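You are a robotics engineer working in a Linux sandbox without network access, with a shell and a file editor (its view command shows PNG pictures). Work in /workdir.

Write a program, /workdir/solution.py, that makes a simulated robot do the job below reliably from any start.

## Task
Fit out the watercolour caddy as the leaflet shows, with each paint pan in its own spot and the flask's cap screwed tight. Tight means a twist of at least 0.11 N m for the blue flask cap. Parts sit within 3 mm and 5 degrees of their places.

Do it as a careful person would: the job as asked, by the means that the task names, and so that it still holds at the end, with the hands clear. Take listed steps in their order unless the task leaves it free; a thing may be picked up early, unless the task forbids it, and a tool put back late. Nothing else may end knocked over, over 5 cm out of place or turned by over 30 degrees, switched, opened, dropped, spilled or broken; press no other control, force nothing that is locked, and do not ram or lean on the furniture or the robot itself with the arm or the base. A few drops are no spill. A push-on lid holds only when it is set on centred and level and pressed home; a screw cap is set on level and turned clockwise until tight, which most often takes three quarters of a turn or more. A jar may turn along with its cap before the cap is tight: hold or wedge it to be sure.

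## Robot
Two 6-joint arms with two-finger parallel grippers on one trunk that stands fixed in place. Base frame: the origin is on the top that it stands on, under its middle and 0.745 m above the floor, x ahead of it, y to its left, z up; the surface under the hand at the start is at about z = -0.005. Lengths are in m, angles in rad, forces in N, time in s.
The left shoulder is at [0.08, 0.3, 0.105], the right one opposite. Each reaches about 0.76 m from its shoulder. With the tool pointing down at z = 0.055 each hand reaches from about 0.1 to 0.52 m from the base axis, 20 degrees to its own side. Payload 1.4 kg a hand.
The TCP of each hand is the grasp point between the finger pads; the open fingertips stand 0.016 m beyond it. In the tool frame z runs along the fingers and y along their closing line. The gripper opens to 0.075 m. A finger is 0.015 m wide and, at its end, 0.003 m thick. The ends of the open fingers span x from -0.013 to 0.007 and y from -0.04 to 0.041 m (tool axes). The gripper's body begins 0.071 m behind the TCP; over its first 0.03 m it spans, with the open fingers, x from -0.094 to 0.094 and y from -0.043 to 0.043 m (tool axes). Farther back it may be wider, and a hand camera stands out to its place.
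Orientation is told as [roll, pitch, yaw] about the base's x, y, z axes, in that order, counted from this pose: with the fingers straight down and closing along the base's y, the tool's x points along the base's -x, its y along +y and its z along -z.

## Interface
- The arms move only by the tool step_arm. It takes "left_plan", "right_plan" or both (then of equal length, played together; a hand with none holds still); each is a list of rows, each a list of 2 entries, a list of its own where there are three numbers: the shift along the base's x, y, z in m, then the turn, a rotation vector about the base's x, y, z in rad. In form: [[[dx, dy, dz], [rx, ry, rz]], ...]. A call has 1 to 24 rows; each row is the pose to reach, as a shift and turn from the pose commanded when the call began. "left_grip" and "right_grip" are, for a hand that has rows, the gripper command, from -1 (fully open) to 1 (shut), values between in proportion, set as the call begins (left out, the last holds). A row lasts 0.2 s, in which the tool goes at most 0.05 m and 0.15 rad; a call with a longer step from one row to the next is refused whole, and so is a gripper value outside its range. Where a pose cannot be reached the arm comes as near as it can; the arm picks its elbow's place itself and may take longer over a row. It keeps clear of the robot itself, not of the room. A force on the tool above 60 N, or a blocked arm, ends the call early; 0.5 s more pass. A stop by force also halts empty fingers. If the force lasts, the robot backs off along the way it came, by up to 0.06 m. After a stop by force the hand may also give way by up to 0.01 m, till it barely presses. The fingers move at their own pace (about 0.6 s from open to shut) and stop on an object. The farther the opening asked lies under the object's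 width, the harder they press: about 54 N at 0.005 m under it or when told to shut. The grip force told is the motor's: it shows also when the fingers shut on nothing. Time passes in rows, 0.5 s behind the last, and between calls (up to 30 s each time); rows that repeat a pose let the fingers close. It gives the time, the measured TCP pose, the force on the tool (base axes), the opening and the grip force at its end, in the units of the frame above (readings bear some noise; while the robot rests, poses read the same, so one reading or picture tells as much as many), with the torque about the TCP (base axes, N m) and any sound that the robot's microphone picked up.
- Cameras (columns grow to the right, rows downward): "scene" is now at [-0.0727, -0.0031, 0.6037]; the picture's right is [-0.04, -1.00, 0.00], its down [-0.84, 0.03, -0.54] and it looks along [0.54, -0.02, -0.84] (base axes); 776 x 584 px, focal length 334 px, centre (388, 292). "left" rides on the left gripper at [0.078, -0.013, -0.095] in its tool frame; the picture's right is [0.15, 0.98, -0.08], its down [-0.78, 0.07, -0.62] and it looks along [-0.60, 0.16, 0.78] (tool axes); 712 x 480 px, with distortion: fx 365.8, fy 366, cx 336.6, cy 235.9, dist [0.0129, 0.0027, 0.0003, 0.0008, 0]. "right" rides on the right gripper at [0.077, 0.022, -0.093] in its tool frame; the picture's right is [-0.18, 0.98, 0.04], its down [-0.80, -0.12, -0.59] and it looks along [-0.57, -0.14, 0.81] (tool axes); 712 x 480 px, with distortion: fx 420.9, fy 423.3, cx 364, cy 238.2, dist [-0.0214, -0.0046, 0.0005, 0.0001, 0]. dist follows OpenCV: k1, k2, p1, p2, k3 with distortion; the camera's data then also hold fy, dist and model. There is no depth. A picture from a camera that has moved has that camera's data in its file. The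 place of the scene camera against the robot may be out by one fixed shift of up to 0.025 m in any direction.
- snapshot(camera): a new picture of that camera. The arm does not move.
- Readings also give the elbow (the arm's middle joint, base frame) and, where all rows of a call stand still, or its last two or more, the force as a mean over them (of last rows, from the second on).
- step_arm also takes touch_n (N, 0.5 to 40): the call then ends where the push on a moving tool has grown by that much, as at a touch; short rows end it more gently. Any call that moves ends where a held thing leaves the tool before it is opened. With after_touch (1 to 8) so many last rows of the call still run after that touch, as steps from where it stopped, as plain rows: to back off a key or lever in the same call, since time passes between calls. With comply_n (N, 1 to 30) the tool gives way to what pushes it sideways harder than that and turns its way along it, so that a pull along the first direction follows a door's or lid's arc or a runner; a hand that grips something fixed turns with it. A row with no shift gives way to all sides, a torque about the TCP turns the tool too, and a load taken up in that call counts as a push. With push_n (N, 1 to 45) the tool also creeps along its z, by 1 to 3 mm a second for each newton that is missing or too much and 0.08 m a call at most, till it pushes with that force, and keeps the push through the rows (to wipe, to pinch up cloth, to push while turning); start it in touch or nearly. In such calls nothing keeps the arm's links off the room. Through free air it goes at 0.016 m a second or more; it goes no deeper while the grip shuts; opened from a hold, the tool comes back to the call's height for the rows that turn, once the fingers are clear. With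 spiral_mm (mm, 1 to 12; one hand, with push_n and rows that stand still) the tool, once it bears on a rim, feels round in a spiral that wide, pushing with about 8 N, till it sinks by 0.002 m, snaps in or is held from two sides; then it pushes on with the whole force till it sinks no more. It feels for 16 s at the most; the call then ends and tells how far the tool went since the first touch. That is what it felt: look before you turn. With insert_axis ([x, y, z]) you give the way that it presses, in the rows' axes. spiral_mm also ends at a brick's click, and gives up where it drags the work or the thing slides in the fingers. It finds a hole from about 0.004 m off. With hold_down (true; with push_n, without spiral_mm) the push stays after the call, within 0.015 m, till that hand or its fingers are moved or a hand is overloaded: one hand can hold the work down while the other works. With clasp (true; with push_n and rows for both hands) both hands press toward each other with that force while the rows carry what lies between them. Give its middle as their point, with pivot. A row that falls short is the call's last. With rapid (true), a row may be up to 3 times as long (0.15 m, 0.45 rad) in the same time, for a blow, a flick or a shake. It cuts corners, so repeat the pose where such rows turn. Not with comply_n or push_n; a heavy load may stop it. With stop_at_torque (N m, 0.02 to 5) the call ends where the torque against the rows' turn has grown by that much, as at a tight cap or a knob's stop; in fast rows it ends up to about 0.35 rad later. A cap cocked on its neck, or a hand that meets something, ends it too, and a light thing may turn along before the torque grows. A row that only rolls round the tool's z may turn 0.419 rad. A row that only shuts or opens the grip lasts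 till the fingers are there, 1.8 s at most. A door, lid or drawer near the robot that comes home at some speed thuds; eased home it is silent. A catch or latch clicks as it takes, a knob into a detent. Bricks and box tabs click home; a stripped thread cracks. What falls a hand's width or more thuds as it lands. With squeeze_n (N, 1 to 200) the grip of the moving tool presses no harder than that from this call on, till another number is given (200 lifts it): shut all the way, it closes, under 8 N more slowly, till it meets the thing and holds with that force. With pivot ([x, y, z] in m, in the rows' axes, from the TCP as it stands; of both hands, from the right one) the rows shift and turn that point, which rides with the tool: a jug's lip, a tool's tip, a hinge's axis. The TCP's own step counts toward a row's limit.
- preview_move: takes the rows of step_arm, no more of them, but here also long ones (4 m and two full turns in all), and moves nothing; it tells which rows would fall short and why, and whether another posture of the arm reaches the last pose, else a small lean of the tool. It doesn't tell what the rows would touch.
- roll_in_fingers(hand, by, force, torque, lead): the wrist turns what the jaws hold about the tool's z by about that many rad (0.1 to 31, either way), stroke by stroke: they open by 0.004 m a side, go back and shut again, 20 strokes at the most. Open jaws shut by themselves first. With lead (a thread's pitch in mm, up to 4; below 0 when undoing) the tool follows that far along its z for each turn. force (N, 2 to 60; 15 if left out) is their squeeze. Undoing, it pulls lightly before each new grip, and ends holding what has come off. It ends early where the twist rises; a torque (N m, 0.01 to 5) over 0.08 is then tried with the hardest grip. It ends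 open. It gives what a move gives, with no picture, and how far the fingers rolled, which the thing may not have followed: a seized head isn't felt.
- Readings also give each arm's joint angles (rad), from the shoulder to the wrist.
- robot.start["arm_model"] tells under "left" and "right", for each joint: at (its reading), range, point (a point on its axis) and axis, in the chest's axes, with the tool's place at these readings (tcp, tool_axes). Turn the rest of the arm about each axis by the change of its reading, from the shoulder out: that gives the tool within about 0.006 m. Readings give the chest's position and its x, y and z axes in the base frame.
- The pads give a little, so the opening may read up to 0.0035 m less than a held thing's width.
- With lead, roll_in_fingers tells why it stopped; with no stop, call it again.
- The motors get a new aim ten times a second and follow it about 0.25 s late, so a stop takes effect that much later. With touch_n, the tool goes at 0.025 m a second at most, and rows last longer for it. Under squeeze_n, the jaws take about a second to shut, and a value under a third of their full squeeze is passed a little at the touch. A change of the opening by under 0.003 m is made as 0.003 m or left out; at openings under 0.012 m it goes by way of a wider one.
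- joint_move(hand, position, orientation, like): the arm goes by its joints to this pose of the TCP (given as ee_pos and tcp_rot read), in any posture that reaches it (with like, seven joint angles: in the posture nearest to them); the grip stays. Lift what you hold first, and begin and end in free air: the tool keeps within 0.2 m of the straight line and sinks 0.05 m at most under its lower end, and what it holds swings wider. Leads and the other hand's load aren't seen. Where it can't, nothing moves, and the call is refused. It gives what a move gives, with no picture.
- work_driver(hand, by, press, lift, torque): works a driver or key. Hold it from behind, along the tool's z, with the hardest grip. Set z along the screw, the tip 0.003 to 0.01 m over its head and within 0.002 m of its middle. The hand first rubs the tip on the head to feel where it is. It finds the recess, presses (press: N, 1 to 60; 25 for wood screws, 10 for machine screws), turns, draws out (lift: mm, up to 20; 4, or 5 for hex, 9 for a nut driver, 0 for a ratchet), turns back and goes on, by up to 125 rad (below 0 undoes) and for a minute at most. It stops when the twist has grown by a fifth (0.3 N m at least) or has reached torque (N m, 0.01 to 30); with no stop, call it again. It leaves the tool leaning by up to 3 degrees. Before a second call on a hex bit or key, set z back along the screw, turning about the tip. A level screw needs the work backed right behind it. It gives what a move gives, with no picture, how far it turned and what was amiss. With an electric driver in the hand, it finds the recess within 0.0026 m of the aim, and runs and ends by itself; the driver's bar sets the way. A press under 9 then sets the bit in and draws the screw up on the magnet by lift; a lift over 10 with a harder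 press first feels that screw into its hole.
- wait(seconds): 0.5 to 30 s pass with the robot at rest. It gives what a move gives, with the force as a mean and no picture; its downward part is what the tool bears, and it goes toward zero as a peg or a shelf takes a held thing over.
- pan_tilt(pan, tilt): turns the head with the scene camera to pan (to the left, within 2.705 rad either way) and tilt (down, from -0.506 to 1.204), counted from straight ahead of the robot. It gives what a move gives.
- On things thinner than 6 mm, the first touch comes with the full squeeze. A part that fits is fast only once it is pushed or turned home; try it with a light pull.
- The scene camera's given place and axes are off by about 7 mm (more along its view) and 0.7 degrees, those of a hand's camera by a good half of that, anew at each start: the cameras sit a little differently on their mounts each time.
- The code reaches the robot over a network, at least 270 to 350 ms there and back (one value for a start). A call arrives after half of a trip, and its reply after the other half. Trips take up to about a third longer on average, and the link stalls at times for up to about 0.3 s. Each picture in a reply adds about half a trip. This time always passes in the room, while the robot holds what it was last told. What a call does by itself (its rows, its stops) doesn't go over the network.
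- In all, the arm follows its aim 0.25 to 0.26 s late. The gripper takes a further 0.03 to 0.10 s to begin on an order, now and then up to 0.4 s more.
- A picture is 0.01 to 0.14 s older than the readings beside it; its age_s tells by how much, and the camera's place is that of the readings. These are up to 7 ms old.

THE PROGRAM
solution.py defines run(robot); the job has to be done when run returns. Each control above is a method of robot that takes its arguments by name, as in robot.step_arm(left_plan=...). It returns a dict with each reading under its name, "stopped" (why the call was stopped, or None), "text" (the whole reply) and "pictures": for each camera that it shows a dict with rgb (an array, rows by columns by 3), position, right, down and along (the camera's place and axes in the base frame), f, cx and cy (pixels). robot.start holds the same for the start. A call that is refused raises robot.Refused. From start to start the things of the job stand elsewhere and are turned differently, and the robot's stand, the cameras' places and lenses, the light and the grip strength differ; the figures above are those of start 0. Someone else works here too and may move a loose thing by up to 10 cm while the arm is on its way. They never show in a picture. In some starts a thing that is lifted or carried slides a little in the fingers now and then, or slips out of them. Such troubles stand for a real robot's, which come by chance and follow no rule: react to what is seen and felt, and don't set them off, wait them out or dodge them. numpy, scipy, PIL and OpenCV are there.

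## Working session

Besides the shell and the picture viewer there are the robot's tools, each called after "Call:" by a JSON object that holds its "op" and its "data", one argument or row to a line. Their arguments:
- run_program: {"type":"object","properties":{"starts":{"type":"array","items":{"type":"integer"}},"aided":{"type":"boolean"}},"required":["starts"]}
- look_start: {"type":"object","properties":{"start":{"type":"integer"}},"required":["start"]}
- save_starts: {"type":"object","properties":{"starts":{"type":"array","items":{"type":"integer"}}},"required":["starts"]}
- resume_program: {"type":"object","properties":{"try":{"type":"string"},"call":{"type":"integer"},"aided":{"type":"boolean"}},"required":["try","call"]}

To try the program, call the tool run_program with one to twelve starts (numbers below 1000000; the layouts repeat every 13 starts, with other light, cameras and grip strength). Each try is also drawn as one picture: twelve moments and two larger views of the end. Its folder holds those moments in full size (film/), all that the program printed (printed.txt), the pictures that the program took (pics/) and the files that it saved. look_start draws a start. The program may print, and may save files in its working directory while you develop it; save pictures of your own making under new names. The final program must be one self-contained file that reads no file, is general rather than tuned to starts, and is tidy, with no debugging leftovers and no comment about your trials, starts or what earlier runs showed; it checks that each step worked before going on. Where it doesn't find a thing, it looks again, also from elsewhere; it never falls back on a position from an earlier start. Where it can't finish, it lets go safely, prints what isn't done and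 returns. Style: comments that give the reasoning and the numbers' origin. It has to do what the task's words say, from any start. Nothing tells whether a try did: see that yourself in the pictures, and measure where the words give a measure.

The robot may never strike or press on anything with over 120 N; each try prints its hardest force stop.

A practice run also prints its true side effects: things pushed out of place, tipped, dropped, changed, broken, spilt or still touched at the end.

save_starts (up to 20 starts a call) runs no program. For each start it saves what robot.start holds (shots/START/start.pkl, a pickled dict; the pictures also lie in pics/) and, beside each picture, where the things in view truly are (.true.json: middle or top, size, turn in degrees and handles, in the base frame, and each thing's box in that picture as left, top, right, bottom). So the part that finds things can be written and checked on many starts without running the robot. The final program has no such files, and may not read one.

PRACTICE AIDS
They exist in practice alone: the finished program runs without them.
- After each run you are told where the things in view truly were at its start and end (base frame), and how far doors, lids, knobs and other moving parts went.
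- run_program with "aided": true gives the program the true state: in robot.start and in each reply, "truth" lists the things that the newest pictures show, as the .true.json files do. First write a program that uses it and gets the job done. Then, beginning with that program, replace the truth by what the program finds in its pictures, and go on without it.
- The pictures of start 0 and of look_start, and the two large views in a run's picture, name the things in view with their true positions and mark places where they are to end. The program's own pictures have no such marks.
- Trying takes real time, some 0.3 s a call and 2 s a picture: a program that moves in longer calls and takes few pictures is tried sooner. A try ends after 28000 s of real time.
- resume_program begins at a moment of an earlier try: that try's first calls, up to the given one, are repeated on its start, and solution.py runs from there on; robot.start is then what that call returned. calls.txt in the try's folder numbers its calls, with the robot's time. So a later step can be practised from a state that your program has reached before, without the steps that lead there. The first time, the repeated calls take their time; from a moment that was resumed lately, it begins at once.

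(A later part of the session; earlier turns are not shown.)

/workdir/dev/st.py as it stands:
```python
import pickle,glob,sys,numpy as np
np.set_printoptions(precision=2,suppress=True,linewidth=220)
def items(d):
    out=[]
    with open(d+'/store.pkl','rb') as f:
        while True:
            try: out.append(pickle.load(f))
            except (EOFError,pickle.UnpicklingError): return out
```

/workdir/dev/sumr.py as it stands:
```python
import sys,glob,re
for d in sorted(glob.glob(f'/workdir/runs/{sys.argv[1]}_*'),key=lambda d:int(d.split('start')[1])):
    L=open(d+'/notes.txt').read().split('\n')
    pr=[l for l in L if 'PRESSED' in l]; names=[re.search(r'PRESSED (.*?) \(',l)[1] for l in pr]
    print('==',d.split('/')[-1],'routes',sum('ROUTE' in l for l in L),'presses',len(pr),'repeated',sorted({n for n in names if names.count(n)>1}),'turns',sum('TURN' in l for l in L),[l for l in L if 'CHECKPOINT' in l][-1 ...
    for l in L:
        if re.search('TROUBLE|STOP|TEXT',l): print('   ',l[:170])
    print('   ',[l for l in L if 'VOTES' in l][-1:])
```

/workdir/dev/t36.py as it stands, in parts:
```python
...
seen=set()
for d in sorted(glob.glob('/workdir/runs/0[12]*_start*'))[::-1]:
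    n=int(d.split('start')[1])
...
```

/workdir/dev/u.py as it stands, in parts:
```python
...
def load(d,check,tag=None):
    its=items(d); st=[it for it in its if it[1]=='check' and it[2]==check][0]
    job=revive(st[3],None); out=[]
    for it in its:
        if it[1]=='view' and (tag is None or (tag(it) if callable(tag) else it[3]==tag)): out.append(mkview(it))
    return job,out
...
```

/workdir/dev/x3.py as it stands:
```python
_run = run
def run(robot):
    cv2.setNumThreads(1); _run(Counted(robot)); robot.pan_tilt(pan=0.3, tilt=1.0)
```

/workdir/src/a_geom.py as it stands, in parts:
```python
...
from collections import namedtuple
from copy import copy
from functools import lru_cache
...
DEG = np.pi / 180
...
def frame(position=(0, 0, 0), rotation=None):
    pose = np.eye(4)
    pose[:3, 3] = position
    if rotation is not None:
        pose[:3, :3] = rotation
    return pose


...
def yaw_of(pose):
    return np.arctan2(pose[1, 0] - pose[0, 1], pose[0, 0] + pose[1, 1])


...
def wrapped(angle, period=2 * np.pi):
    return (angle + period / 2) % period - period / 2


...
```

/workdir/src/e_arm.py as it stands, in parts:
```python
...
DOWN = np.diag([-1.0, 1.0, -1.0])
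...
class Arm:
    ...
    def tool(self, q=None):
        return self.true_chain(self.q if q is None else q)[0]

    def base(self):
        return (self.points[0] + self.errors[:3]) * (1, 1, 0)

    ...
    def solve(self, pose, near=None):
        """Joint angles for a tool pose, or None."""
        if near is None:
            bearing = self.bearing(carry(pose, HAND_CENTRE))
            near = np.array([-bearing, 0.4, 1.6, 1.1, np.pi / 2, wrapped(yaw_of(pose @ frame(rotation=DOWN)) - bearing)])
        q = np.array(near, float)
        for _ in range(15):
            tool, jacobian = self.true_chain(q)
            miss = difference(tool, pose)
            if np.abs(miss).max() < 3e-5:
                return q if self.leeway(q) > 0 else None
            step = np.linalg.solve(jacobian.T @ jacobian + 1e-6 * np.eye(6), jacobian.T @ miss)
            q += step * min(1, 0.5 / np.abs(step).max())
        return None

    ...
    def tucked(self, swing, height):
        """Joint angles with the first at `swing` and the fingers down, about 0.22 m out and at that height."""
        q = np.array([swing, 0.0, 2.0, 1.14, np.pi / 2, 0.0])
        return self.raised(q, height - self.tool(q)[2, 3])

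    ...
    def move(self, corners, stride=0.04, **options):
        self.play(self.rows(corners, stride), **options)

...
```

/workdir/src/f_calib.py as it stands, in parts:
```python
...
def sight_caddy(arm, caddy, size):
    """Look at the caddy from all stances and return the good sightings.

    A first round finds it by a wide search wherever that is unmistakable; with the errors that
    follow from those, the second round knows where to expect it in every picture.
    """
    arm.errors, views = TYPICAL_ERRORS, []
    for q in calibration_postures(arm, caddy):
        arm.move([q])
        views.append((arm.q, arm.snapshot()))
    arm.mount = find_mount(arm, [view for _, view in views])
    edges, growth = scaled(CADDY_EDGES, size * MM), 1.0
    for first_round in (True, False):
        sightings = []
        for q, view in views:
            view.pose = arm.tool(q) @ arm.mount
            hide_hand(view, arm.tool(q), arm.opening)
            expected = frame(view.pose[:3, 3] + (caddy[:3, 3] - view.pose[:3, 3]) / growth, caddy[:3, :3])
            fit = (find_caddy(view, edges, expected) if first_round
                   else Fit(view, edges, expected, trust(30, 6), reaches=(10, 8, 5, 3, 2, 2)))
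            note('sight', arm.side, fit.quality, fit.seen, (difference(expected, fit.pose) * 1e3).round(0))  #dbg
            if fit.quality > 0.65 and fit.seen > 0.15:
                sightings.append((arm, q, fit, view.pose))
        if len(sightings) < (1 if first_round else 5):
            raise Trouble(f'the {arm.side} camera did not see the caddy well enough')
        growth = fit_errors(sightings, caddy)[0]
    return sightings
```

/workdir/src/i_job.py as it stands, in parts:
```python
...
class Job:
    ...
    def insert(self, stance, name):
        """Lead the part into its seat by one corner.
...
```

Call:
{"op": "run_program", "data": {
  "starts": [72,74,78,79,80,81,82,83],
  "aided": true
}}

```text
start 72: the program ran to its end; ended at 99 s after 40 calls; force stops 0; side effects: none; picture: runs/027_start72/film.png
truly, at the start (base frame, m): walnut watercolour caddy middle [0.281, 0.116, 0.019], turned -93.0 degrees; black pan rack middle [0.424, 0.081, 0.011], turned -92.0 degrees; black pan rack middle [0.416, -0.253, 0.011], turned 82.0 degrees; yellow paint pan middle [0.311, -0.158, 0.011], turned -12.0 degrees; orange paint pan middle [0.303, 0.308, 0.011], turned -143.0 degrees; red paint pan middle [0.251, 0.32, 0.011], turned 73.0 degrees; pink paint pan middle [0.364, 0.348, 0.011], turned -164.0 degrees; purple paint pan middle [0.288, -0.235, 0.011], turned -2.0 degrees; blue paint pan middle [0.247, -0.166, 0.011], turned 46.0 degrees; teal paint pan middle [0.224, -0.235, 0.011], turned 36.0 degrees; green paint pan middle [0.323, 0.378, 0.011], turned -108.0 degrees; beige paint pan middle [0.352, -0.243, 0.011], turned -163.0 degrees; brown paint pan middle [0.353, -0.165, 0.011], turned -122.0 degrees; grey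 paint pan middle [0.263, 0.354, 0.011], turned 88.0 degrees; black paint pan middle [0.369, 0.285, 0.011], turned 60.0 degrees; square water flask middle [0.338, -0.291, 0.033], turned -8.0 degrees
truly, at the end (base frame, m): walnut watercolour caddy middle [0.281, 0.116, 0.019], turned -93.0 degrees; black pan rack middle [0.424, 0.081, 0.011], turned -92.0 degrees; black pan rack middle [0.416, -0.253, 0.011], turned 82.0 degrees; yellow paint pan middle [0.311, -0.158, 0.011], turned -12.0 degrees; orange paint pan middle [0.303, 0.308, 0.011], turned -143.0 degrees; red paint pan middle [0.251, 0.32, 0.011], turned 73.0 degrees; pink paint pan middle [0.364, 0.348, 0.011], turned -164.0 degrees; purple paint pan middle [0.288, -0.235, 0.011], turned -2.0 degrees; blue paint pan middle [0.247, -0.166, 0.011], turned 46.0 degrees; teal paint pan middle [0.224, -0.235, 0.011], turned 36.0 degrees; green paint pan middle [0.323, 0.378, 0.011], turned -108.0 degrees; beige paint pan middle [0.352, -0.243, 0.011], turned -163.0 degrees; brown paint pan middle [0.353, -0.165, 0.011], turned -122.0 degrees; grey paint pan middle [0.263, 0.354, 0.011], turned 88.0 degrees; black paint pan middle [0.369, 0.285, 0.011], turned 60.0 degrees; square water flask middle [0.338, -0.291, 0.033], turned -8.0 degrees
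While measuring the caddy: the left arm was stopped: it fell short.
While measuring the caddy: the left arm was stopped: it fell short.
While measuring the caddy: the left arm was stopped: it fell short.
While measuring the caddy: the left arm was stopped: it fell short.
While measuring the caddy: the left arm was stopped: it fell short.
Giving up: measuring the caddy did not succeed.
Traceback (most recent call last):
  File "solution.py", line 1733, in run
    job.prepare()
    ~~~~~~~~~~~^^
  File "solution.py", line 1706, in prepare
    self.persist('measuring the caddy', self.calibrate)
    ~~~~~~~~~~~~^^^^^^^^^^^^^^^^^^^^^^^^^^^^^^^^^^^^^^^
  File "solution.py", line 1691, in persist
    raise Trouble(f'{what} did not succeed')
<run_path>.Trouble: measuring the caddy did not succeed
Not done: far rack, near rack, yellow pan, orange pan, red pan, pink pan, purple pan, blue pan, teal pan, green pan, beige pan, brown pan, grey pan, black pan, flask, cap, eraser, dish, cup, brush

start 74: the program ran to its end; ended at 106 s after 48 calls; force stops 0; side effects: none; picture: runs/027_start74/film.png
truly, at the start (base frame, m): walnut watercolour caddy middle [0.266, 0.175, 0.023], turned -83.0 degrees; black pan rack middle [0.414, 0.175, 0.014], turned 98.0 degrees; black pan rack middle [0.441, -0.157, 0.014], turned 91.0 degrees; yellow paint pan middle [0.296, 0.433, 0.014], turned -18.0 degrees; orange paint pan middle [0.267, -0.117, 0.014], turned -130.0 degrees; red paint pan middle [0.27, 0.369, 0.014], turned 148.0 degrees; pink paint pan middle [0.33, -0.159, 0.014], turned 171.0 degrees; purple paint pan middle [0.39, -0.074, 0.014], turned 100.0 degrees; teal paint pan middle [0.206, 0.373, 0.014], turned -152.0 degrees; beige paint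 pan middle [0.33, -0.115, 0.014], turned -69.0 degrees; brown paint pan middle [0.333, 0.387, 0.014], turned -161.0 degrees; grey paint pan middle [0.388, -0.139, 0.014], turned -97.0 degrees; black paint pan middle [0.288, -0.157, 0.014], turned 119.0 degrees; square water flask middle [0.379, -0.229, 0.037], turned 85.0 degrees; small rinsing cup middle [0.473, -0.271, 0.025], turned 169.0 degrees; twin mixing dish middle [0.295, -0.319, 0.015], turned 18.0 degrees
truly, at the end (base frame, m): walnut watercolour caddy middle [0.266, 0.175, 0.023], turned -83.0 degrees; black pan rack middle [0.414, 0.175, 0.014], turned 98.0 degrees; black pan rack middle [0.441, -0.157, 0.014], turned 91.0 degrees; yellow paint pan middle [0.296, 0.433, 0.014], turned -18.0 degrees; orange paint pan middle [0.267, -0.117, 0.014], turned -130.0 degrees; red paint pan middle [0.27, 0.369, 0.014], turned 148.0 degrees; pink paint pan middle [0.33, -0.159, 0.014], turned 171.0 degrees; purple paint pan middle [0.39, -0.074, 0.014], turned 100.0 degrees; blue paint pan middle [0.187, 0.418, 0.014], turned 167.0 degrees; teal paint pan middle [0.206, 0.373, 0.014], turned -152.0 degrees; green paint pan middle [0.233, 0.418, 0.014], turned -147.0 degrees; beige paint pan middle [0.33, -0.115, 0.014], turned -69.0 degrees; brown paint pan middle [0.333, 0.387, 0.014], turned -161.0 degrees; grey paint pan middle [0.388, -0.139, 0.014], turned -97.0 degrees; black paint pan middle [0.288, -0.157, 0.014], turned 119.0 degrees; square water flask middle [0.379, -0.229, 0.037], turned 85.0 degrees
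While measuring the caddy: the left arm was stopped: it fell short.
While measuring the caddy: the left arm was stopped: stopped in row 7 (right hand): the arm was blocked; the commanded pose is now the measured one.
While measuring the caddy: the left arm was stopped: it fell short.
While measuring the caddy: the left arm was stopped: it fell short.
While measuring the caddy: the left arm was stopped: it fell short.
Giving up: measuring the caddy did not succeed.
Traceback (most recent call last):
  File "solution.py", line 1733, in run
    job.prepare()
    ~~~~~~~~~~~^^
  File "solution.py", line 1706, in prepare
    self.persist('measuring the caddy', self.calibrate)
    ~~~~~~~~~~~~^^^^^^^^^^^^^^^^^^^^^^^^^^^^^^^^^^^^^^^
  File "solution.py", line 1691, in persist
    raise Trouble(f'{what} did not succeed')
<run_path>.Trouble: measuring the caddy did not succeed
Not done: far rack, near rack, yellow pan, orange pan, red pan, pink pan, purple pan, blue pan, teal pan, green pan, beige pan, brown pan, grey pan, black pan, flask, cap, eraser, dish, cup, brush

start 78: the program ran to its end; ended at 97 s after 40 calls; force stops 0; side effects: none; picture: runs/027_start78/film.png
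truly, at the start (base frame, m): walnut watercolour caddy middle [0.305, 0.12, 0.024], turned -97.0 degrees; black pan rack middle [0.453, 0.102, 0.015], turned 83.0 degrees; black pan rack middle [0.409, -0.26, 0.015], turned 83.0 degrees; yellow paint pan middle [0.245, -0.165, 0.015], turned -11.0 degrees; orange paint pan middle [0.41, 0.376, 0.015], turned 71.0 degrees; red paint pan middle [0.336, 0.383, 0.015], turned 143.0 degrees; pink paint pan middle [0.347, -0.268, 0.015], turned -104.0 degrees; purple paint pan middle [0.299, -0.222, 0.015], turned 65.0 degrees; blue paint pan middle [0.289, 0.304, 0.015], turned -61.0 degrees; teal paint pan middle [0.355, 0.334, 0.015], turned 69.0 degrees; green paint pan middle [0.301, -0.181, 0.015], turned -101.0 degrees; beige paint pan middle [0.284, 0.4, 0.015], turned -34.0 degrees; brown paint pan middle [0.407, 0.331, 0.015], turned -109.0 degrees; grey paint pan middle [0.245, -0.22, 0.015], turned -29.0 degrees; black paint pan middle [0.365, -0.184, 0.015], turned 65.0 degrees; square water flask middle [0.337, -0.334, 0.04], turned -154.0 degrees
truly, at the end (base frame, m): walnut watercolour caddy middle [0.305, 0.12, 0.024], turned -97.0 degrees; black pan rack middle [0.453, 0.102, 0.015], turned 83.0 degrees; black pan rack middle [0.409, -0.26, 0.015], turned 83.0 degrees; yellow paint pan middle [0.245, -0.165, 0.015], turned -11.0 degrees; orange paint pan middle [0.41, 0.376, 0.015], turned 71.0 degrees; red paint pan middle [0.336, 0.383, 0.015], turned 143.0 degrees; pink paint pan middle [0.347, -0.268, 0.015], turned -104.0 degrees; purple paint pan middle [0.299, -0.222, 0.015], turned 65.0 degrees; blue paint pan middle [0.289, 0.304, 0.015], turned -61.0 degrees; teal paint pan middle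 [0.355, 0.334, 0.015], turned 69.0 degrees; green paint pan middle [0.301, -0.181, 0.015], turned -101.0 degrees; beige paint pan middle [0.284, 0.4, 0.015], turned -34.0 degrees; brown paint pan middle [0.407, 0.331, 0.015], turned -109.0 degrees; grey paint pan middle [0.245, -0.22, 0.015], turned -29.0 degrees; black paint pan middle [0.365, -0.184, 0.015], turned 65.0 degrees; square water flask middle [0.337, -0.334, 0.04], turned -154.0 degrees
While measuring the caddy: the left arm was stopped: it fell short.
While measuring the caddy: the left arm was stopped: it fell short.
While measuring the caddy: the left arm was stopped: it fell short.
While measuring the caddy: the left arm was stopped: it fell short.
While measuring the caddy: the left arm was stopped: it fell short.
Giving up: measuring the caddy did not succeed.
Traceback (most recent call last):
  File "solution.py", line 1733, in run
    job.prepare()
    ~~~~~~~~~~~^^
  File "solution.py", line 1706, in prepare
    self.persist('measuring the caddy', self.calibrate)
    ~~~~~~~~~~~~^^^^^^^^^^^^^^^^^^^^^^^^^^^^^^^^^^^^^^^
  File "solution.py", line 1691, in persist
    raise Trouble(f'{what} did not succeed')
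<run_path>.Trouble: measuring the caddy did not succeed
Not done: far rack, near rack, yellow pan, orange pan, red pan, pink pan, purple pan, blue pan, teal pan, green pan, beige pan, brown pan, grey pan, black pan, flask, cap, eraser, dish, cup, brush

start 79: the program ran to its end; ended at 102 s after 40 calls; force stops 0; side effects: none; picture: runs/027_start79/film.png
truly, at the start (base frame, m): walnut watercolour caddy middle [0.313, 0.084, 0.018], turned -107.0 degrees; black pan rack middle [0.454, 0.068, 0.01], turned 79.0 degrees; black pan rack middle [0.373, -0.273, 0.01], turned 81.0 degrees; yellow paint pan middle [0.309, -0.237, 0.01], turned 47.0 degrees; orange paint pan middle [0.432, 0.253, 0.01], turned 138.0 degrees; red paint pan middle [0.458, 0.331, 0.01], turned 141.0 degrees; pink paint pan middle [0.338, -0.196, 0.01], turned 82.0 degrees; purple paint pan middle [0.319, 0.356, 0.01], turned 56.0 degrees; blue paint pan middle [0.36, 0.262, 0.01], turned -84.0 degrees; teal paint pan middle [0.291, 0.309, 0.01], turned -168.0 degrees; green paint pan middle [0.223, -0.218, 0.01], turned 78.0 degrees; beige paint pan middle [0.261, -0.25, 0.01], turned -158.0 degrees; brown paint pan middle [0.229, -0.16, 0.01], turned 87.0 degrees; grey paint pan middle [0.357, 0.339, 0.01], turned 147.0 degrees; black paint pan middle [0.286, -0.172, 0.01], turned -152.0 degrees; square water flask middle [0.289, -0.306, 0.033], turned 79.0 degrees
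truly, at the end (base frame, m): walnut watercolour caddy middle [0.313, 0.084, 0.018], turned -107.0 degrees; black pan rack middle [0.454, 0.068, 0.01], turned 79.0 degrees; black pan rack middle [0.373, -0.273, 0.01], turned 81.0 degrees; yellow paint pan middle [0.309, -0.237, 0.01], turned 47.0 degrees; orange paint pan middle [0.432, 0.253, 0.01], turned 138.0 degrees; red paint pan middle [0.458, 0.331, 0.01], turned 141.0 degrees; pink paint pan middle [0.338, -0.196, 0.01], turned 82.0 degrees; purple paint pan middle [0.319, 0.356, 0.01], turned 56.0 degrees; blue paint pan middle [0.36, 0.262, 0.01], turned -84.0 degrees; teal paint pan middle [0.291, 0.309, 0.01], turned -168.0 degrees; green paint pan middle [0.223, -0.218, 0.01], turned 78.0 degrees; beige paint pan middle [0.261, -0.25, 0.01], turned -158.0 degrees; brown paint pan middle [0.229, -0.16, 0.01], turned 87.0 degrees; grey paint pan middle [0.357, 0.339, 0.01], turned 147.0 degrees; black paint pan middle [0.286, -0.172, 0.01], turned -152.0 degrees; square water flask middle [0.289, -0.306, 0.033], turned 79.0 degrees
While measuring the caddy: the left arm was stopped: it fell short.
While measuring the caddy: the left arm was stopped: it fell short.
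While measuring the caddy: the left arm was stopped: it fell short.
While measuring the caddy: the left arm was stopped: it fell short.
While measuring the caddy: the left arm was stopped: it fell short.
Giving up: measuring the caddy did not succeed.
Traceback (most recent call last):
  File "solution.py", line 1733, in run
    job.prepare()
    ~~~~~~~~~~~^^
  File "solution.py", line 1706, in prepare
    self.persist('measuring the caddy', self.calibrate)
    ~~~~~~~~~~~~^^^^^^^^^^^^^^^^^^^^^^^^^^^^^^^^^^^^^^^
  File "solution.py", line 1691, in persist
    raise Trouble(f'{what} did not succeed')
<run_path>.Trouble: measuring the caddy did not succeed
Not done: far rack, near rack, yellow pan, orange pan, red pan, pink pan, purple pan, blue pan, teal pan, green pan, beige pan, brown pan, grey pan, black pan, flask, cap, eraser, dish, cup, brush

start 80: the program ran to its end; ended at 109 s after 50 calls; force stops 0; side effects: none; picture: runs/027_start80/film.png
truly, at the start (base frame, m): walnut watercolour caddy middle [0.327, 0.17, 0.019], turned -96.0 degrees; black pan rack middle [0.475, 0.127, 0.01], turned 84.0 degrees; black pan rack middle [0.43, -0.192, 0.01], turned 83.0 degrees; yellow paint pan middle [0.338, -0.096, 0.01], turned -115.0 degrees; orange paint pan middle [0.29, 0.416, 0.01], turned -178.0 degrees; red paint pan middle [0.448, 0.401, 0.01], turned 27.0 degrees; pink paint pan middle [0.422, 0.338, 0.01], turned 134.0 degrees; purple paint pan middle [0.365, 0.341, 0.01], turned -120.0 degrees; blue paint pan middle [0.243, -0.192, 0.01], turned 105.0 degrees; teal paint pan middle [0.359, -0.159, 0.01], turned -133.0 degrees; green paint pan middle [0.277, -0.095, 0.01], turned -72.0 degrees; beige paint pan middle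 [0.325, -0.182, 0.01], turned -126.0 degrees; brown paint pan middle [0.298, 0.36, 0.01], turned -34.0 degrees; grey paint pan middle [0.398, 0.398, 0.01], turned 135.0 degrees; black paint pan middle [0.388, -0.125, 0.01], turned 150.0 degrees; square water flask middle [0.368, -0.236, 0.035], turned 17.0 degrees
truly, at the end (base frame, m): walnut watercolour caddy middle [0.327, 0.17, 0.019], turned -96.0 degrees; black pan rack middle [0.475, 0.127, 0.01], turned 84.0 degrees; black pan rack middle [0.43, -0.192, 0.01], turned 83.0 degrees; yellow paint pan middle [0.338, -0.096, 0.01], turned -115.0 degrees; orange paint pan middle [0.29, 0.416, 0.01], turned -178.0 degrees; red paint pan middle [0.448, 0.401, 0.01], turned 27.0 degrees; pink paint pan middle [0.422, 0.338, 0.01], turned 134.0 degrees; purple paint pan middle [0.365, 0.341, 0.01], turned -120.0 degrees; blue paint pan middle [0.243, -0.192, 0.01], turned 105.0 degrees; teal paint pan middle [0.359, -0.159, 0.01], turned -133.0 degrees; green paint pan middle [0.277, -0.095, 0.01], turned -72.0 degrees; beige paint pan middle [0.325, -0.182, 0.01], turned -126.0 degrees; brown paint pan middle [0.298, 0.36, 0.01], turned -34.0 degrees; grey paint pan middle [0.398, 0.398, 0.01], turned 135.0 degrees; black paint pan middle [0.388, -0.125, 0.01], turned 150.0 degrees; square water flask middle [0.368, -0.236, 0.035], turned 17.0 degrees
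While measuring the caddy: the left arm was stopped: it fell short.
While measuring the caddy: the left arm was stopped: it fell short.
While measuring the caddy: the left arm was stopped: it fell short.
While measuring the caddy: the left arm was stopped: it fell short.
While measuring the caddy: the left arm was stopped: it fell short.
Giving up: measuring the caddy did not succeed.
Traceback (most recent call last):
  File "solution.py", line 1733, in run
    job.prepare()
    ~~~~~~~~~~~^^
  File "solution.py", line 1706, in prepare
    self.persist('measuring the caddy', self.calibrate)
    ~~~~~~~~~~~~^^^^^^^^^^^^^^^^^^^^^^^^^^^^^^^^^^^^^^^
  File "solution.py", line 1691, in persist
    raise Trouble(f'{what} did not succeed')
<run_path>.Trouble: measuring the caddy did not succeed
Not done: far rack, near rack, yellow pan, orange pan, red pan, pink pan, purple pan, blue pan, teal pan, green pan, beige pan, brown pan, grey pan, black pan, flask, cap, eraser, dish, cup, brush

start 81: the program ran to its end; ended at 50 s after 26 calls; force stops 0; side effects: none; picture: runs/027_start81/film.png
truly, at the start (base frame, m): walnut watercolour caddy middle [0.253, 0.187, 0.018], turned -84.0 degrees; black pan rack middle [0.398, 0.205, 0.009], turned 92.0 degrees; black pan rack middle [0.427, -0.146, 0.009], turned -90.0 degrees; yellow paint pan middle [0.376, -0.152, 0.009], turned -105.0 degrees; orange paint pan middle [0.369, -0.1, 0.009], turned -97.0 degrees; pink paint pan middle [0.327, -0.141, 0.009], turned 31.0 degrees; purple paint pan middle [0.312, 0.453, 0.009], turned -176.0 degrees; blue paint pan middle [0.265, -0.155, 0.009], turned 44.0 degrees; teal paint pan middle [0.331, 0.362, 0.009], turned -95.0 degrees; green paint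 pan middle [0.259, 0.417, 0.009], turned -17.0 degrees; beige paint pan middle [0.316, -0.083, 0.009], turned 137.0 degrees; grey paint pan middle [0.271, 0.366, 0.009], turned 78.0 degrees; black paint pan middle [0.255, -0.087, 0.009], turned 81.0 degrees; square water flask middle [0.368, -0.215, 0.033], turned 70.0 degrees; small rinsing cup middle [0.462, -0.28, 0.02], turned 60.0 degrees; twin mixing dish middle [0.26, -0.305, 0.01], turned 21.0 degrees
truly, at the end (base frame, m): walnut watercolour caddy middle [0.253, 0.187, 0.018], turned -84.0 degrees; black pan rack middle [0.398, 0.205, 0.009], turned 92.0 degrees; black pan rack middle [0.427, -0.146, 0.009], turned -90.0 degrees; yellow paint pan middle [0.376, -0.152, 0.009], turned -105.0 degrees; orange paint pan middle [0.369, -0.1, 0.009], turned -97.0 degrees; red paint pan middle [0.174, 0.377, 0.009], turned -120.0 degrees; pink paint pan middle [0.327, -0.141, 0.009], turned 31.0 degrees; purple paint pan middle [0.312, 0.453, 0.009], turned -176.0 degrees; blue paint pan middle [0.265, -0.155, 0.009], turned 44.0 degrees; teal paint pan middle [0.331, 0.362, 0.009], turned -95.0 degrees; green paint pan middle [0.259, 0.417, 0.009], turned -17.0 degrees; beige paint pan middle [0.316, -0.083, 0.009], turned 137.0 degrees; brown paint pan middle [0.177, 0.446, 0.009], turned 61.0 degrees; grey paint pan middle [0.271, 0.366, 0.009], turned 78.0 degrees; black paint pan middle [0.255, -0.087, 0.009], turned 81.0 degrees; square water flask middle [0.368, -0.215, 0.033], turned 70.0 degrees
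While measuring the caddy: the left arm was stopped: it fell short.
While measuring the caddy: the left arm was stopped: it fell short.
While measuring the caddy: the left arm was stopped: it fell short.
While measuring the caddy: the left arm was stopped: it fell short.
While measuring the caddy: the left arm was stopped: it fell short.
Giving up: measuring the caddy did not succeed.
Traceback (most recent call last):
  File "solution.py", line 1733, in run
    job.prepare()
    ~~~~~~~~~~~^^
  File "solution.py", line 1706, in prepare
    self.persist('measuring the caddy', self.calibrate)
    ~~~~~~~~~~~~^^^^^^^^^^^^^^^^^^^^^^^^^^^^^^^^^^^^^^^
  File "solution.py", line 1691, in persist
    raise Trouble(f'{what} did not succeed')
<run_path>.Trouble: measuring the caddy did not succeed
The hands may not be clear: the left arm was stopped: it fell short.
Not done: far rack, near rack, yellow pan, orange pan, red pan, pink pan, purple pan, blue pan, teal pan, green pan, beige pan, brown pan, grey pan, black pan, flask, cap, eraser, dish, cup, brush

start 82: the program ran to its end; ended at 98 s after 40 calls; force stops 0; side effects: none; picture: runs/027_start82/film.png
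truly, at the start (base frame, m): walnut watercolour caddy middle [0.259, 0.173, 0.021], turned -86.0 degrees; black pan rack middle [0.403, 0.183, 0.013], turned 85.0 degrees; black pan rack middle [0.449, -0.18, 0.013], turned 91.0 degrees; yellow paint pan middle [0.326, 0.347, 0.013], turned -82.0 degrees; red paint pan middle [0.313, -0.14, 0.013], turned 95.0 degrees; pink paint pan middle [0.315, 0.407, 0.013], turned 0.0 degrees; purple paint pan middle [0.383, -0.115, 0.013], turned 87.0 degrees; blue paint pan middle [0.275, -0.181, 0.013], turned -13.0 degrees; green paint pan middle [0.25, -0.12, 0.013], turned 68.0 degrees; beige paint pan middle [0.391, -0.152, 0.013], turned 107.0 degrees; brown paint pan middle [0.319, -0.184, 0.013], turned -169.0 degrees; grey paint pan middle [0.25, 0.376, 0.013], turned 160.0 degrees; black paint pan middle [0.191, 0.344, 0.013], turned 147.0 degrees; square water flask middle [0.368, -0.228, 0.035], turned -121.0 degrees; small rinsing cup middle [0.457, -0.293, 0.023], turned -118.0 degrees; twin mixing dish middle [0.274, -0.348, 0.014], turned -149.0 degrees
truly, at the end (base frame, m): walnut watercolour caddy middle [0.259, 0.173, 0.021], turned -86.0 degrees; black pan rack middle [0.403, 0.183, 0.013], turned 85.0 degrees; black pan rack middle [0.449, -0.18, 0.013], turned 91.0 degrees; yellow paint pan middle [0.326, 0.347, 0.013], turned -82.0 degrees; orange paint pan middle [0.256, 0.434, 0.013], turned -69.0 degrees; red paint pan middle [0.313, -0.14, 0.013], turned 95.0 degrees; pink paint pan middle [0.315, 0.407, 0.013], turned 0.0 degrees; purple paint pan middle [0.383, -0.115, 0.013], turned 87.0 degrees; blue paint pan middle [0.275, -0.181, 0.013], turned -13.0 degrees; teal paint pan middle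 [0.182, 0.423, 0.013], turned 57.0 degrees; green paint pan middle [0.25, -0.12, 0.013], turned 68.0 degrees; beige paint pan middle [0.391, -0.152, 0.013], turned 107.0 degrees; brown paint pan middle [0.319, -0.184, 0.013], turned -169.0 degrees; grey paint pan middle [0.25, 0.376, 0.013], turned 160.0 degrees; black paint pan middle [0.191, 0.344, 0.013], turned 147.0 degrees; square water flask middle [0.368, -0.228, 0.035], turned -121.0 degrees
While measuring the caddy: the left arm was stopped: it fell short.
While measuring the caddy: the left arm was stopped: it fell short.
While measuring the caddy: the left arm was stopped: it fell short.
While measuring the caddy: the left arm was stopped: it fell short.
While measuring the caddy: the left arm was stopped: it fell short.
Giving up: measuring the caddy did not succeed.
Traceback (most recent call last):
  File "solution.py", line 1733, in run
    job.prepare()
    ~~~~~~~~~~~^^
  File "solution.py", line 1706, in prepare
    self.persist('measuring the caddy', self.calibrate)
    ~~~~~~~~~~~~^^^^^^^^^^^^^^^^^^^^^^^^^^^^^^^^^^^^^^^
  File "solution.py", line 1691, in persist
    raise Trouble(f'{what} did not succeed')
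<run_path>.Trouble: measuring the caddy did not succeed
Not done: far rack, near rack, yellow pan, orange pan, red pan, pink pan, purple pan, blue pan, teal pan, green pan, beige pan, brown pan, grey pan, black pan, flask, cap, eraser, dish, cup, brush

start 83: the program ran to its end; ended at 100 s after 40 calls; force stops 0; side effects: none; picture: runs/027_start83/film.png
truly, at the start (base frame, m): walnut watercolour caddy middle [0.24, 0.164, 0.025], turned -85.0 degrees; black pan rack middle [0.39, 0.174, 0.016], turned 95.0 degrees; black pan rack middle [0.42, -0.199, 0.016], turned 98.0 degrees; yellow paint pan middle [0.237, -0.133, 0.016], turned 136.0 degrees; orange paint pan middle [0.254, 0.379, 0.016], turned -172.0 degrees; purple paint pan middle [0.296, -0.145, 0.016], turned 21.0 degrees; blue paint pan middle [0.348, -0.151, 0.016], turned -1.0 degrees; teal paint pan middle [0.232, -0.203, 0.016], turned 95.0 degrees; beige paint pan middle [0.371, -0.099, 0.016], turned 128.0 degrees; brown paint pan middle [0.299, -0.205, 0.016], turned -29.0 degrees; grey paint pan middle [0.21, 0.353, 0.016], turned 133.0 degrees; black paint pan middle [0.337, 0.364, 0.016], turned 114.0 degrees; square water flask middle [0.349, -0.258, 0.04], turned 0.0 degrees; small rinsing cup middle [0.431, -0.337, 0.027], turned 77.0 degrees; twin mixing dish middle [0.269, -0.331, 0.017], turned -50.0 degrees; pink block eraser middle [0.363, -0.317, 0.017], turned -28.0 degrees
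truly, at the end (base frame, m): walnut watercolour caddy middle [0.24, 0.164, 0.025], turned -85.0 degrees; black pan rack middle [0.39, 0.174, 0.016], turned 95.0 degrees; black pan rack middle [0.42, -0.199, 0.016], turned 98.0 degrees; yellow paint pan middle [0.237, -0.133, 0.016], turned 136.0 degrees; orange paint pan middle [0.254, 0.379, 0.016], turned -172.0 degrees; red paint pan middle [0.295, 0.456, 0.016], turned 158.0 degrees; pink paint pan middle [0.231, 0.426, 0.016], turned -128.0 degrees; purple paint pan middle [0.296, -0.145, 0.016], turned 21.0 degrees; blue paint pan middle [0.348, -0.151, 0.016], turned -1.0 degrees; teal paint pan middle [0.232, -0.203, 0.016], turned 95.0 degrees; green paint pan middle [0.181, 0.406, 0.016], turned 102.0 degrees; beige paint pan middle [0.371, -0.099, 0.016], turned 128.0 degrees; brown paint pan middle [0.299, -0.205, 0.016], turned -29.0 degrees; grey paint pan middle [0.21, 0.353, 0.016], turned 133.0 degrees; black paint pan middle [0.337, 0.364, 0.016], turned 114.0 degrees; square water flask middle [0.349, -0.258, 0.04], turned 0.0 degrees
While measuring the caddy: the left arm was stopped: it fell short.
While measuring the caddy: the left arm was stopped: it fell short.
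While measuring the caddy: the left arm was stopped: it fell short.
While measuring the caddy: the left arm was stopped: it fell short.
While measuring the caddy: the left arm was stopped: it fell short.
Giving up: measuring the caddy did not succeed.
Traceback (most recent call last):
  File "solution.py", line 1733, in run
    job.prepare()
    ~~~~~~~~~~~^^
  File "solution.py", line 1706, in prepare
    self.persist('measuring the caddy', self.calibrate)
    ~~~~~~~~~~~~^^^^^^^^^^^^^^^^^^^^^^^^^^^^^^^^^^^^^^^
  File "solution.py", line 1691, in persist
    raise Trouble(f'{what} did not succeed')
<run_path>.Trouble: measuring the caddy did not succeed
Not done: far rack, near rack, yellow pan, orange pan, red pan, pink pan, purple pan, blue pan, teal pan, green pan, beige pan, brown pan, grey pan, black pan, flask, cap, eraser, dish, cup, brush
```

```bash
cd /workdir; head -9 runs/027_start72/notes.txt | cut -c1-420; echo; grep -h TEXT runs/027_start81/notes.txt | head -3 | cut -c1-300; grep -B3 -A1 "blocked" runs/027_start74/notes.txt | head -6 | cut -c1-300
```

```text
[1] play left 17 True [-1.5  3.  -1.3  2.4  8.4 -4. ] [-1.7  0.8 -0.2  0.6  9.3 -2.6] [0.  0.7 0.1] w 75.0
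[2] play right 17 True [-2.5  3.1  0.8 -1.7  3.4 -1. ] [ 1.2 -0.3 -0.9 -3.5 -1.9 -1.5] [ 0.   0.1 -0.6] w 75.0
[4] caddy in scene [ 0.568  0.309  0.141 -0.052  0.95 ] 0.852 1.0
[5] play left 21 True [ 0.2 -1.4 -1.9 -2.3  5.2 -1.8] [ 1.2  0.   1.1 -0.3 -7.6  0.7] [ 0.3 -1.   0.6] w 75.0
[7] TEXT left hand out of reach, approached as far as the arm can: row 4 (row 4: the arm would meet the other arm; short by 0.019 m and 0.105 rad)
[7] STOP left None
[7] TROUBLE the left arm was stopped: it fell short
[8] play left 21 True [ 9.5  2.8  4.7 -0.4 14.  15. ] [-0.1 -1.  -1.5  1.2 15.7  5.3] [-0.2  0.7 -0.2] w 75.0
[9] play right 6 True [ 2.5  3.1  0.8 -0.9  1.5 -1.5] [-0.2  0.2 -0.8 -3.3  0.2  4. ] [ 0.1 -0.4  0.2] w 75.0

[7] TEXT left hand out of reach, approached as far as the arm can: row 6 (row 6: the arm would meet the other arm; short by 0.007 m and 0.035 rad)
[9] TEXT left hand out of reach, approached as far as the arm can: row 1 (row 1: the arm would meet the other arm; short by 0.012 m and 0.07 rad)
[10] TEXT left hand out of reach, approached as far as the arm can: row 2 (row 2: the arm would meet the other arm; short by 0.009 m and 0.035 rad)
[16] TEXT left hand out of reach, approached as far as the arm can: row 6 (row 6: the arm would meet the other arm; short by 0.005 m and 0.017 rad)
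[16] TEXT the left forearm leant on something, up to 15 N
[16] TEXT stops so far: 1
[16] TEXT stopped in row 7 (right hand): the arm was blocked; the commanded pose is now the measured one
[16] STOP left stopped in row 7 (right hand): the arm was blocked; the commanded pose is now the measured one
[16] TROUBLE the left arm was stopped: stopped in row 7 (right hand): the arm was blocked; the commanded pose is now the measured one
```

```bash
cd /workdir/dev; cat > t41.py <<'EOF'
from u import *
job,vs=load('/workdir/runs/026_start72','survey','none')
for a in job.arms:
    print(a.side,a.axes.round(2).tolist(),a.rest,a.low,a.high)
    q=a.tucked(-60*DEG*np.sign(a.base()[1]),.13); print(q,a.tool(q)[:3,3])
EOF
python3 t41.py 2>&1 | head; head -6 ../runs/026_start72/notes.txt | cut -c1-100; sed -n '/def park/,/def spot/p' ../src/i_job.py; sed -n '/def calibrate/,/def lookouts/p' ../src/i_job.py
```

```text
left [[0.0, 0.0, -1.0], [0.01, 1.0, 0.0], [0.01, 1.0, 0.0], [0.01, 1.0, 0.0], [1.0, -0.01, -0.01], [0.01, 0.01, 1.0]] [0.01 0.44 1.33 1.38 1.56 0.01] [-2.55 -1.51  0.06 -1.51  0.06 -2.03] [2.99 2.03 3.02 1.51 3.08 2.03]
[-1.05 -0.02  1.81  1.34  1.57  0.  ] [0.21 0.52 0.13]
right [[0.0, 0.0, 1.0], [-0.01, 1.0, 0.0], [-0.01, 1.0, 0.0], [-0.01, 1.0, 0.0], [-1.0, -0.01, 0.02], [-0.02, 0.01, -1.0]] [0.01 0.46 1.29 1.42 1.56 0.01] [-2.55 -1.51  0.06 -1.51  0.06 -2.03] [2.99 2.03 3.02 1.51 3.08 2.03]
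[ 1.05 -0.02  1.81  1.34  1.57 -0.  ] [ 0.21 -0.07  0.13]
[1] play left 17 True [-1.6  2.8 -0.6  1.4  8.4 -1.2] [-1.6  0.8 -0.3  1.1  9.   0.4] [0.1 0.8 0.2] 
[2] play right 17 True [ 2.5  5.   1.4  1.4 10.4  1. ] [-1.3 -0.2 -1.1  1.4 12.8  1.5] [-0.1  0.1 -0
[4] caddy in scene [ 0.611  0.309  0.141 -0.052  1.   ] 0.897 1.0
[5] play left 20 True [-0.9  0.6  0.1 -2.3  2.2  0.2] [ 0.8  0.   0.   0.2 -2.5  2.1] [ 0.2 -0.9  0.
[7] play left 11 True [ 1.3  0.1  0.1 -1.4  5.7 -2.4] [ 0.7  0.2 -0.1  2.7 -4.9 -4. ] [-0.6 -0.8  0.
[9] play left 17 True [ 2.2  0.7 -0.4 -0.1  3.2 -0.6] [-0.3 -0.3 -0.4  2.9 -1.3 -2.9] [ 0.2  0.7 -0.
    def park(self, arm):
        self.travel(arm, arm.tucked(-60 * DEG * np.sign(arm.base()[1]), 0.13))
        self.busy = arm if self.load else None

    def travel(self, arm, goal, **options):
        """Go up, across above everything on the board, and down. The other arm makes way first."""
        if self.busy not in (None, arm):
            self.park(self.busy)
        self.busy = arm
        # Until all is found, reckon with the flask on top of the caddy.
        tallest = (max(solid.top() for solid in self.map.caddy_solids() + self.map.part_solids(self.load))
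                   if self.map and not self.map.missing() else 0.085)
        height = tallest + 18 * MM + TIP + (self.load.kind.tips if self.load else 0)
        corners = [arm.raised(q, height - arm.tool(q)[2, 3]) for q in (arm.q, goal)]
        if min(arm.leeway(q) for q in np.linspace(*corners, 12)[1:-1]) < -0.01:
            # The camera would swing through the arm's foot, so the hand turns farther out.
            corners.insert(1, arm.tucked(np.mean(corners, 0)[0], height))
        arm.move(corners + [goal], **options)

    # -------------------------------------------------- looking

    def spot(self):
    def calibrate(self):
        for arm in self.arms:
            self.park(arm)
        (caddy, size), sightings = self.spot(), []
        self.truth0 = self.robot.truth  #dbg
        for arm in self.arms:
            self.busy = arm
            sightings += sight_caddy(arm, caddy, size)
            self.park(arm)
        if np.abs(difference(caddy, self.spot()[0]) / np.repeat((8 * MM, 2 * DEG), 3)).max() > 1:
            raise Trouble('the caddy was moved meanwhile')
        self.map = Workplace(caddy, size * fit_errors(sightings, caddy)[0])

    def lookouts(self):
```

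```bash
cd /workdir; cat > /tmp/e7.py <<'EOF'
import sys; sys.path.insert(0,'/workdir/dev'); from ed import *
sub('i_job.py',"arm.tucked(-60 * DEG * np.sign(arm.base()[1]), 0.13)","arm.tucked(-60 * DEG, 0.13)")
sub('e_arm.py',"""            near = np.array([-bearing, 0.4, 1.6, 1.1, np.pi / 2, wrapped(yaw_of(pose @ frame(rotation=DOWN)) - bearing)])
""","""            roll, mirror = wrapped(yaw_of(pose @ frame(rotation=DOWN)) - bearing), self.axes[0, 2]
            near = (mirror * bearing, 0.4, 1.6, 1.1, np.pi / 2, -mirror * roll)
""")
sub('e_arm.py','"""Joint angles with the first at `swing` and the fingers down,','"""Joint angles swung inward by `swing`, with the fingers down,')
sub('f_calib.py',"""        arm.move([q])
        views""","""        with suppress(Trouble):  # a picture from where the arm got to serves as well
            arm.move([q])
        views""")
sub('a_geom.py',"from copy import","from contextlib import suppress\nfrom copy import")
EOF
python3 /tmp/e7.py; python3 dev/build.py dev/x3.py; cd dev; sed -i "s#runs/0\[12\]\*_start#runs/02[256]_start#" t36.py; timeout 500 python3 t36.py 2>&1 | cut -c1-330 | head -20
```

```text
1835 lines
026_start77 5 >near r 0.5/0.6 g6.0; >orange r 0.4/0.6 g6.0; >pink r 0.5/0.6 g6.0; >beige r 0.4/0.6 g6.0; >brown r 0.5/0.6 g6.0; stroke 30 (0, 0); >dish r 0.4/0.7 g6.0
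026_start76 5 >near r 0.4/0.6 g6.0; >orange r 0.8/0.7 g6.0; >purple r 0.4/0.6 g6.0; >teal r 0.5/0.7 g6.0; >beige r 0.4/0.6 g6.0; stroke 30 (0, 0.25); >dish r 1.1/1.2 g6.0
026_start75 5 >near r 0.9/0.7 g6.0; >blue r 0.5/0.7 g6.0; >green r 0.5/0.7 g6.0; >beige r 0.5/0.6 g6.0; brown l 2.0/1.5 g6.0; stroke 30 (0, 0.25); >dish r 0.4/0.6 g6.0
026_start73 5 >near r 0.9/0.6 g4.5; >orange r 0.4/0.6 g6.0; >teal r 0.4/0.6 g6.0; >beige r 0.4/0.6 g6.0; stroke 30 (0, 0); >dish r 1.2/1.2 g6.0
026_start72 5 >near r 0.5/0.6 g6.0; >yellow r 0.4/0.7 g6.0; >purple r 0.4/0.6 g6.0; >teal r 0.4/0.6 g6.0; >beige r 0.4/0.6 g6.0; >brown r 0.4/0.6 g6.0; stroke 30 (0, 0); >dish r 0.3/0.6 g6.0
025_start71 5 >near r 1.0/0.7 g6.0; >flask r 0.5/0.6 g6.0; >cap r 0.4/0.6 g6.0; stroke 30 (0, 0); >eraser r 0.4/0.6 g6.0; >dish r 0.3/0.6 g6.0; brush l 1.0/2.7 g6.0
022_start70 4 >near r 0.5/0.6 g6.0; >purple r 0.4/0.6 g6.0; >blue r 0.5/0.6 g6.0; >teal r 0.4/0.7 g6.0; >brown r 0.4/0.6 g6.0; stroke 30 (0, 0); >dish r 0.3/0.6 g6.0
022_start69 4 >near r 0.6/0.6 g6.0; >purple r 0.6/0.6 g6.0; >blue r 0.5/0.6 g6.0; >beige r 0.5/0.6 g6.0; >brown r 0.4/0.6 g6.0; cap r 1.0/2.6 g6.0; stroke 30 (0, 0); >dish r 0.4/0.6 g6.0
022_start68 4 >near r 1.4/0.7 g4.5; >yellow r 0.6/0.6 g6.0; >red l 1.3/1.2 g6.0; >pink r 0.4/0.6 g6.0; stroke 30 (0, 0); >eraser r 0.4/0.6 g6.0; >dish r 0.4/0.6 g6.0; brush l 1.0/2.7 g6.0
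022_start67 5 >near r 0.5/0.7 g6.0; >teal r 0.5/0.7 g6.0; >beige r 0.5/0.7 g6.0; >black r 0.4/0.7 g6.0; stroke 30 (0, 0); >eraser r 0.4/0.6 g6.0; >dish r 0.9/0.6 g6.0
022_start66 5 >near r 0.5/0.6 g6.0; >yellow r 0.4/0.7 g6.0; >pink r 0.4/0.6 g6.0; >green r 0.6/0.7 g6.0; >beige r 0.4/0.6 g6.0; stroke 30 (0, 0.25); >dish r 0.4/0.6 g6.0
022_start65 5 >near r 0.5/0.6 g6.0; >pink r 0.4/0.7 g6.0; >purple r 0.6/0.6 g6.0; >green r 0.4/0.6 g6.0; >grey r 0.4/0.6 g6.0; stroke 27 (0, 0.25); >dish r 1.1/1.3 g6.0
```

Call:
{"op": "run_program", "data": {
  "starts": [72],
  "aided": true
}}

```text
start 72: the program ran to its end; ended at 1836 s after 849 calls; force stops 0; side effects: none; picture: runs/028_start72/film.png
truly, at the start (base frame, m): walnut watercolour caddy middle [0.281, 0.116, 0.019], turned -93.0 degrees; black pan rack middle [0.424, 0.081, 0.011], turned -92.0 degrees; black pan rack middle [0.416, -0.253, 0.011], turned 82.0 degrees; yellow paint pan middle [0.311, -0.158, 0.011], turned -12.0 degrees; orange paint pan middle [0.303, 0.308, 0.011], turned -143.0 degrees; red paint pan middle [0.251, 0.32, 0.011], turned 73.0 degrees; pink paint pan middle [0.364, 0.348, 0.011], turned -164.0 degrees; purple paint pan middle [0.288, -0.235, 0.011], turned -2.0 degrees; blue paint pan middle [0.247, -0.166, 0.011], turned 46.0 degrees; teal paint pan middle [0.224, -0.235, 0.011], turned 36.0 degrees; green paint pan middle [0.323, 0.378, 0.011], turned -108.0 degrees; beige paint pan middle [0.352, -0.243, 0.011], turned -163.0 degrees; brown paint pan middle [0.353, -0.165, 0.011], turned -122.0 degrees; grey paint pan middle [0.263, 0.354, 0.011], turned 88.0 degrees; black paint pan middle [0.369, 0.285, 0.011], turned 60.0 degrees;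 square water flask middle [0.338, -0.291, 0.033], turned -8.0 degrees
truly, at the end (base frame, m): walnut watercolour caddy middle [0.282, 0.117, 0.019], turned -93.0 degrees; black pan rack middle [0.351, 0.156, 0.024], turned -93.0 degrees; black pan rack middle [0.298, 0.158, 0.024], turned 87.0 degrees; yellow paint pan middle [0.355, 0.216, 0.033], turned 87.0 degrees; orange paint pan middle [0.353, 0.192, 0.033], turned 87.0 degrees; red paint pan middle [0.352, 0.168, 0.033], turned 87.0 degrees; pink paint pan middle [0.351, 0.144, 0.033], turned 87.0 degrees; purple paint pan middle [0.35, 0.119, 0.033], turned -93.0 degrees; blue paint pan middle [0.348, 0.095, 0.033], turned -93.0 degrees; teal paint pan middle [0.301, 0.219, 0.033], turned 87.0 degrees; green paint pan middle [0.3, 0.194, 0.033], turned 87.0 degrees; beige paint pan middle [0.299, 0.17, 0.033], turned 87.0 degrees; brown paint pan middle [0.297, 0.146, 0.033], turned -93.0 degrees; grey paint pan middle [0.297, 0.122, 0.033], turned -92.0 degrees; black paint pan middle [0.295, 0.098, 0.033], turned -93.0 degrees; square water flask middle [0.339, 0.025, 0.039], turned -4.0 degrees
While fitting the far rack: the rack is not where it was.
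While fitting the near rack: the rack is not where it was.
The cap is tight at 0.21 N m.
The caddy is fitted out.
```

```bash
cd /workdir; python3 dev/sumr.py 028 | cut -c1-170; grep "track rack\|guess rack\|calib \|ROUTE near" runs/028_start72/notes.txt | cut -c1-330; grep -c "sight right" runs/028_start72/notes.txt runs/026_start72/notes.txt; cd dev; python3 - <<'EOF' | head -20
from u import *
last={}
for it in items('/workdir/runs/028_start72'):
    if it[1]=='view' and 140<it[0]<230:
        print(it[0],it[2],it[3],[(t['centre'],t['yaw']) for t in it[7] if 'rack' in t['name'] and t['centre'][2]<.02])
EOF
```

```text
== 028_start72 routes 29 presses 20 repeated [] turns 37 ['[829] CHECKPOINT brush cpu 74 t 1786']
    [119] TROUBLE the rack is not where it was
    [158] TROUBLE the rack is not where it was
    ['[843] VOTES [5. 7. 6. 7. 5. 6. 6. 2. 6. 6. 4. 6. 5. 6. 6. 7. 6.]']
[24] calib [0.5 0.9 0.7 1.2] [array([ 41.,  27.,  -2., -16.,  -0.,   0.,  23., -14., -62.,  -0.,   9.,  11.,  70.,  15.,  -0.,  -1.,  -2.,   0.])]
[24] calib [0.8 2.1 1.2 0.6 0.4 2.2 0.5 1.3 0.7 1.5] [array([ 41.,  26.,  -3., -15.,  -1.,  -2.,  19., -17., -61.,  -0.,  16.,  16.,  75.,  20.,   0.,  -1.,   0.,  -1.])]
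[47] calib [1.8 1.2 1.  0.8 1.4] [array([ 32.,  31.,   1.,   4.,   7.,  -8., -17.,  32., -51.,   0.,  26.,  34.,  83.,  20.,   0.,  -1.,   0.,  -1.])]
[47] calib [0.7 0.7 1.5 0.7 0.6 1.6 0.9 1.  1.2 1.3] [array([ 34.,  30.,  -2.,  10.,   6., -14.,  -7.,  33., -48.,   0.,  31.,  22.,  72.,  19.,  -0.,  -1.,   0.,  -1.])]
[50] calib [0.8 1.9 1.4 0.5 0.4 1.9 0.5 1.6 0.8 1.6 0.7 0.7 1.6 0.7 0.6 1.6 0.9 0.9 1.2 1.3] [array([ 41.,  26.,  -3., -13.,  -0.,   1.,  19., -16., -60.,   0.,  15.,   7.,  71.,  19.,  -0.,  -1.,   0.,  -1.]), array([ 34.,  30.,  -2.,  10.,   6., -13.,  -8.,  33., -47.,  -0.,  30.,  23.,  73.,  19.,   0.,  -1.,   0.,  -1.])]
[50] CHECKPOINT calib cpu 7 t 108
[116] guess rack 0.951 [0.956 0.949 0.948 0.937 0.936 0.875] free TAKEN [142.6 -29.   -2.2] 177
[116] guess rack 0.927 [0.976 0.904 0.903 0.88  0.856 0.846] free TAKEN [ 149.2 -364.8   -1.4] 173
[119] track rack 0.859 0.634 [ 3.5 50.2  1.9 -7.5 -6.1  4.7] z -0.3
[130] guess rack 0.864 [0.886 0.866 0.84  0.819] free TAKEN [144.1 -27.5  -1. ] 178
[133] track rack 0.837 0.911 [-0.5 -2.3  0.7 -6.9 -4.8 -4.3] z -0.4
[153] ROUTE near rack right False 0.468 0.598 (1, 0)
[158] track rack 0.821 0.683 [ -6.4 -50.4   1.  -22.8  -2.2 -13.5] z -0.4
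[171] guess rack 0.975 [0.982 0.978 0.966 0.948 0.877] free TAKEN [ 149.9 -366.    -1.6] 173
[171] ROUTE near rack right False 1.081 1.161 (1, 0.25)
[174] track rack 0.79 0.922 [ -1.2  -1.   -0.4 -25.6  -2.8  -6.7] z -2.0
[186] ROUTE near rack left True 0.559 0.88 (1, 0)
[190] track rack 0.894 0.939 [-0.6 -2.4  4.2  6.1 13.3 -7. ] z 4.2
runs/028_start72/notes.txt:20
runs/026_start72/notes.txt:16
143 left insert far rack [([0.416, -0.253, 0.011], 82.0)]
153 left check far rack [([0.416, -0.253, 0.011], 82.0)]
158 right take rack [([0.416, -0.253, 0.011], 82.0)]
163 right survey [([0.416, -0.253, 0.011], 82.0)]
165 right survey [([0.416, -0.253, 0.011], 82.0)]
167 right survey [([0.416, -0.253, 0.011], 82.0)]
169 right survey [([0.416, -0.253, 0.011], 82.0)]
171 right survey [([0.416, -0.253, 0.011], 82.0)]
174 right take rack [([0.416, -0.253, 0.011], 82.0)]
182 right down rack []
190 left take rack [([0.262, -0.089, 0.011], 14.0)]
196 left insert near rack []
199 left insert near rack []
209 left check near rack []
213 right take yellow pan []
219 right down yellow pan []
228 left take yellow pan []
```

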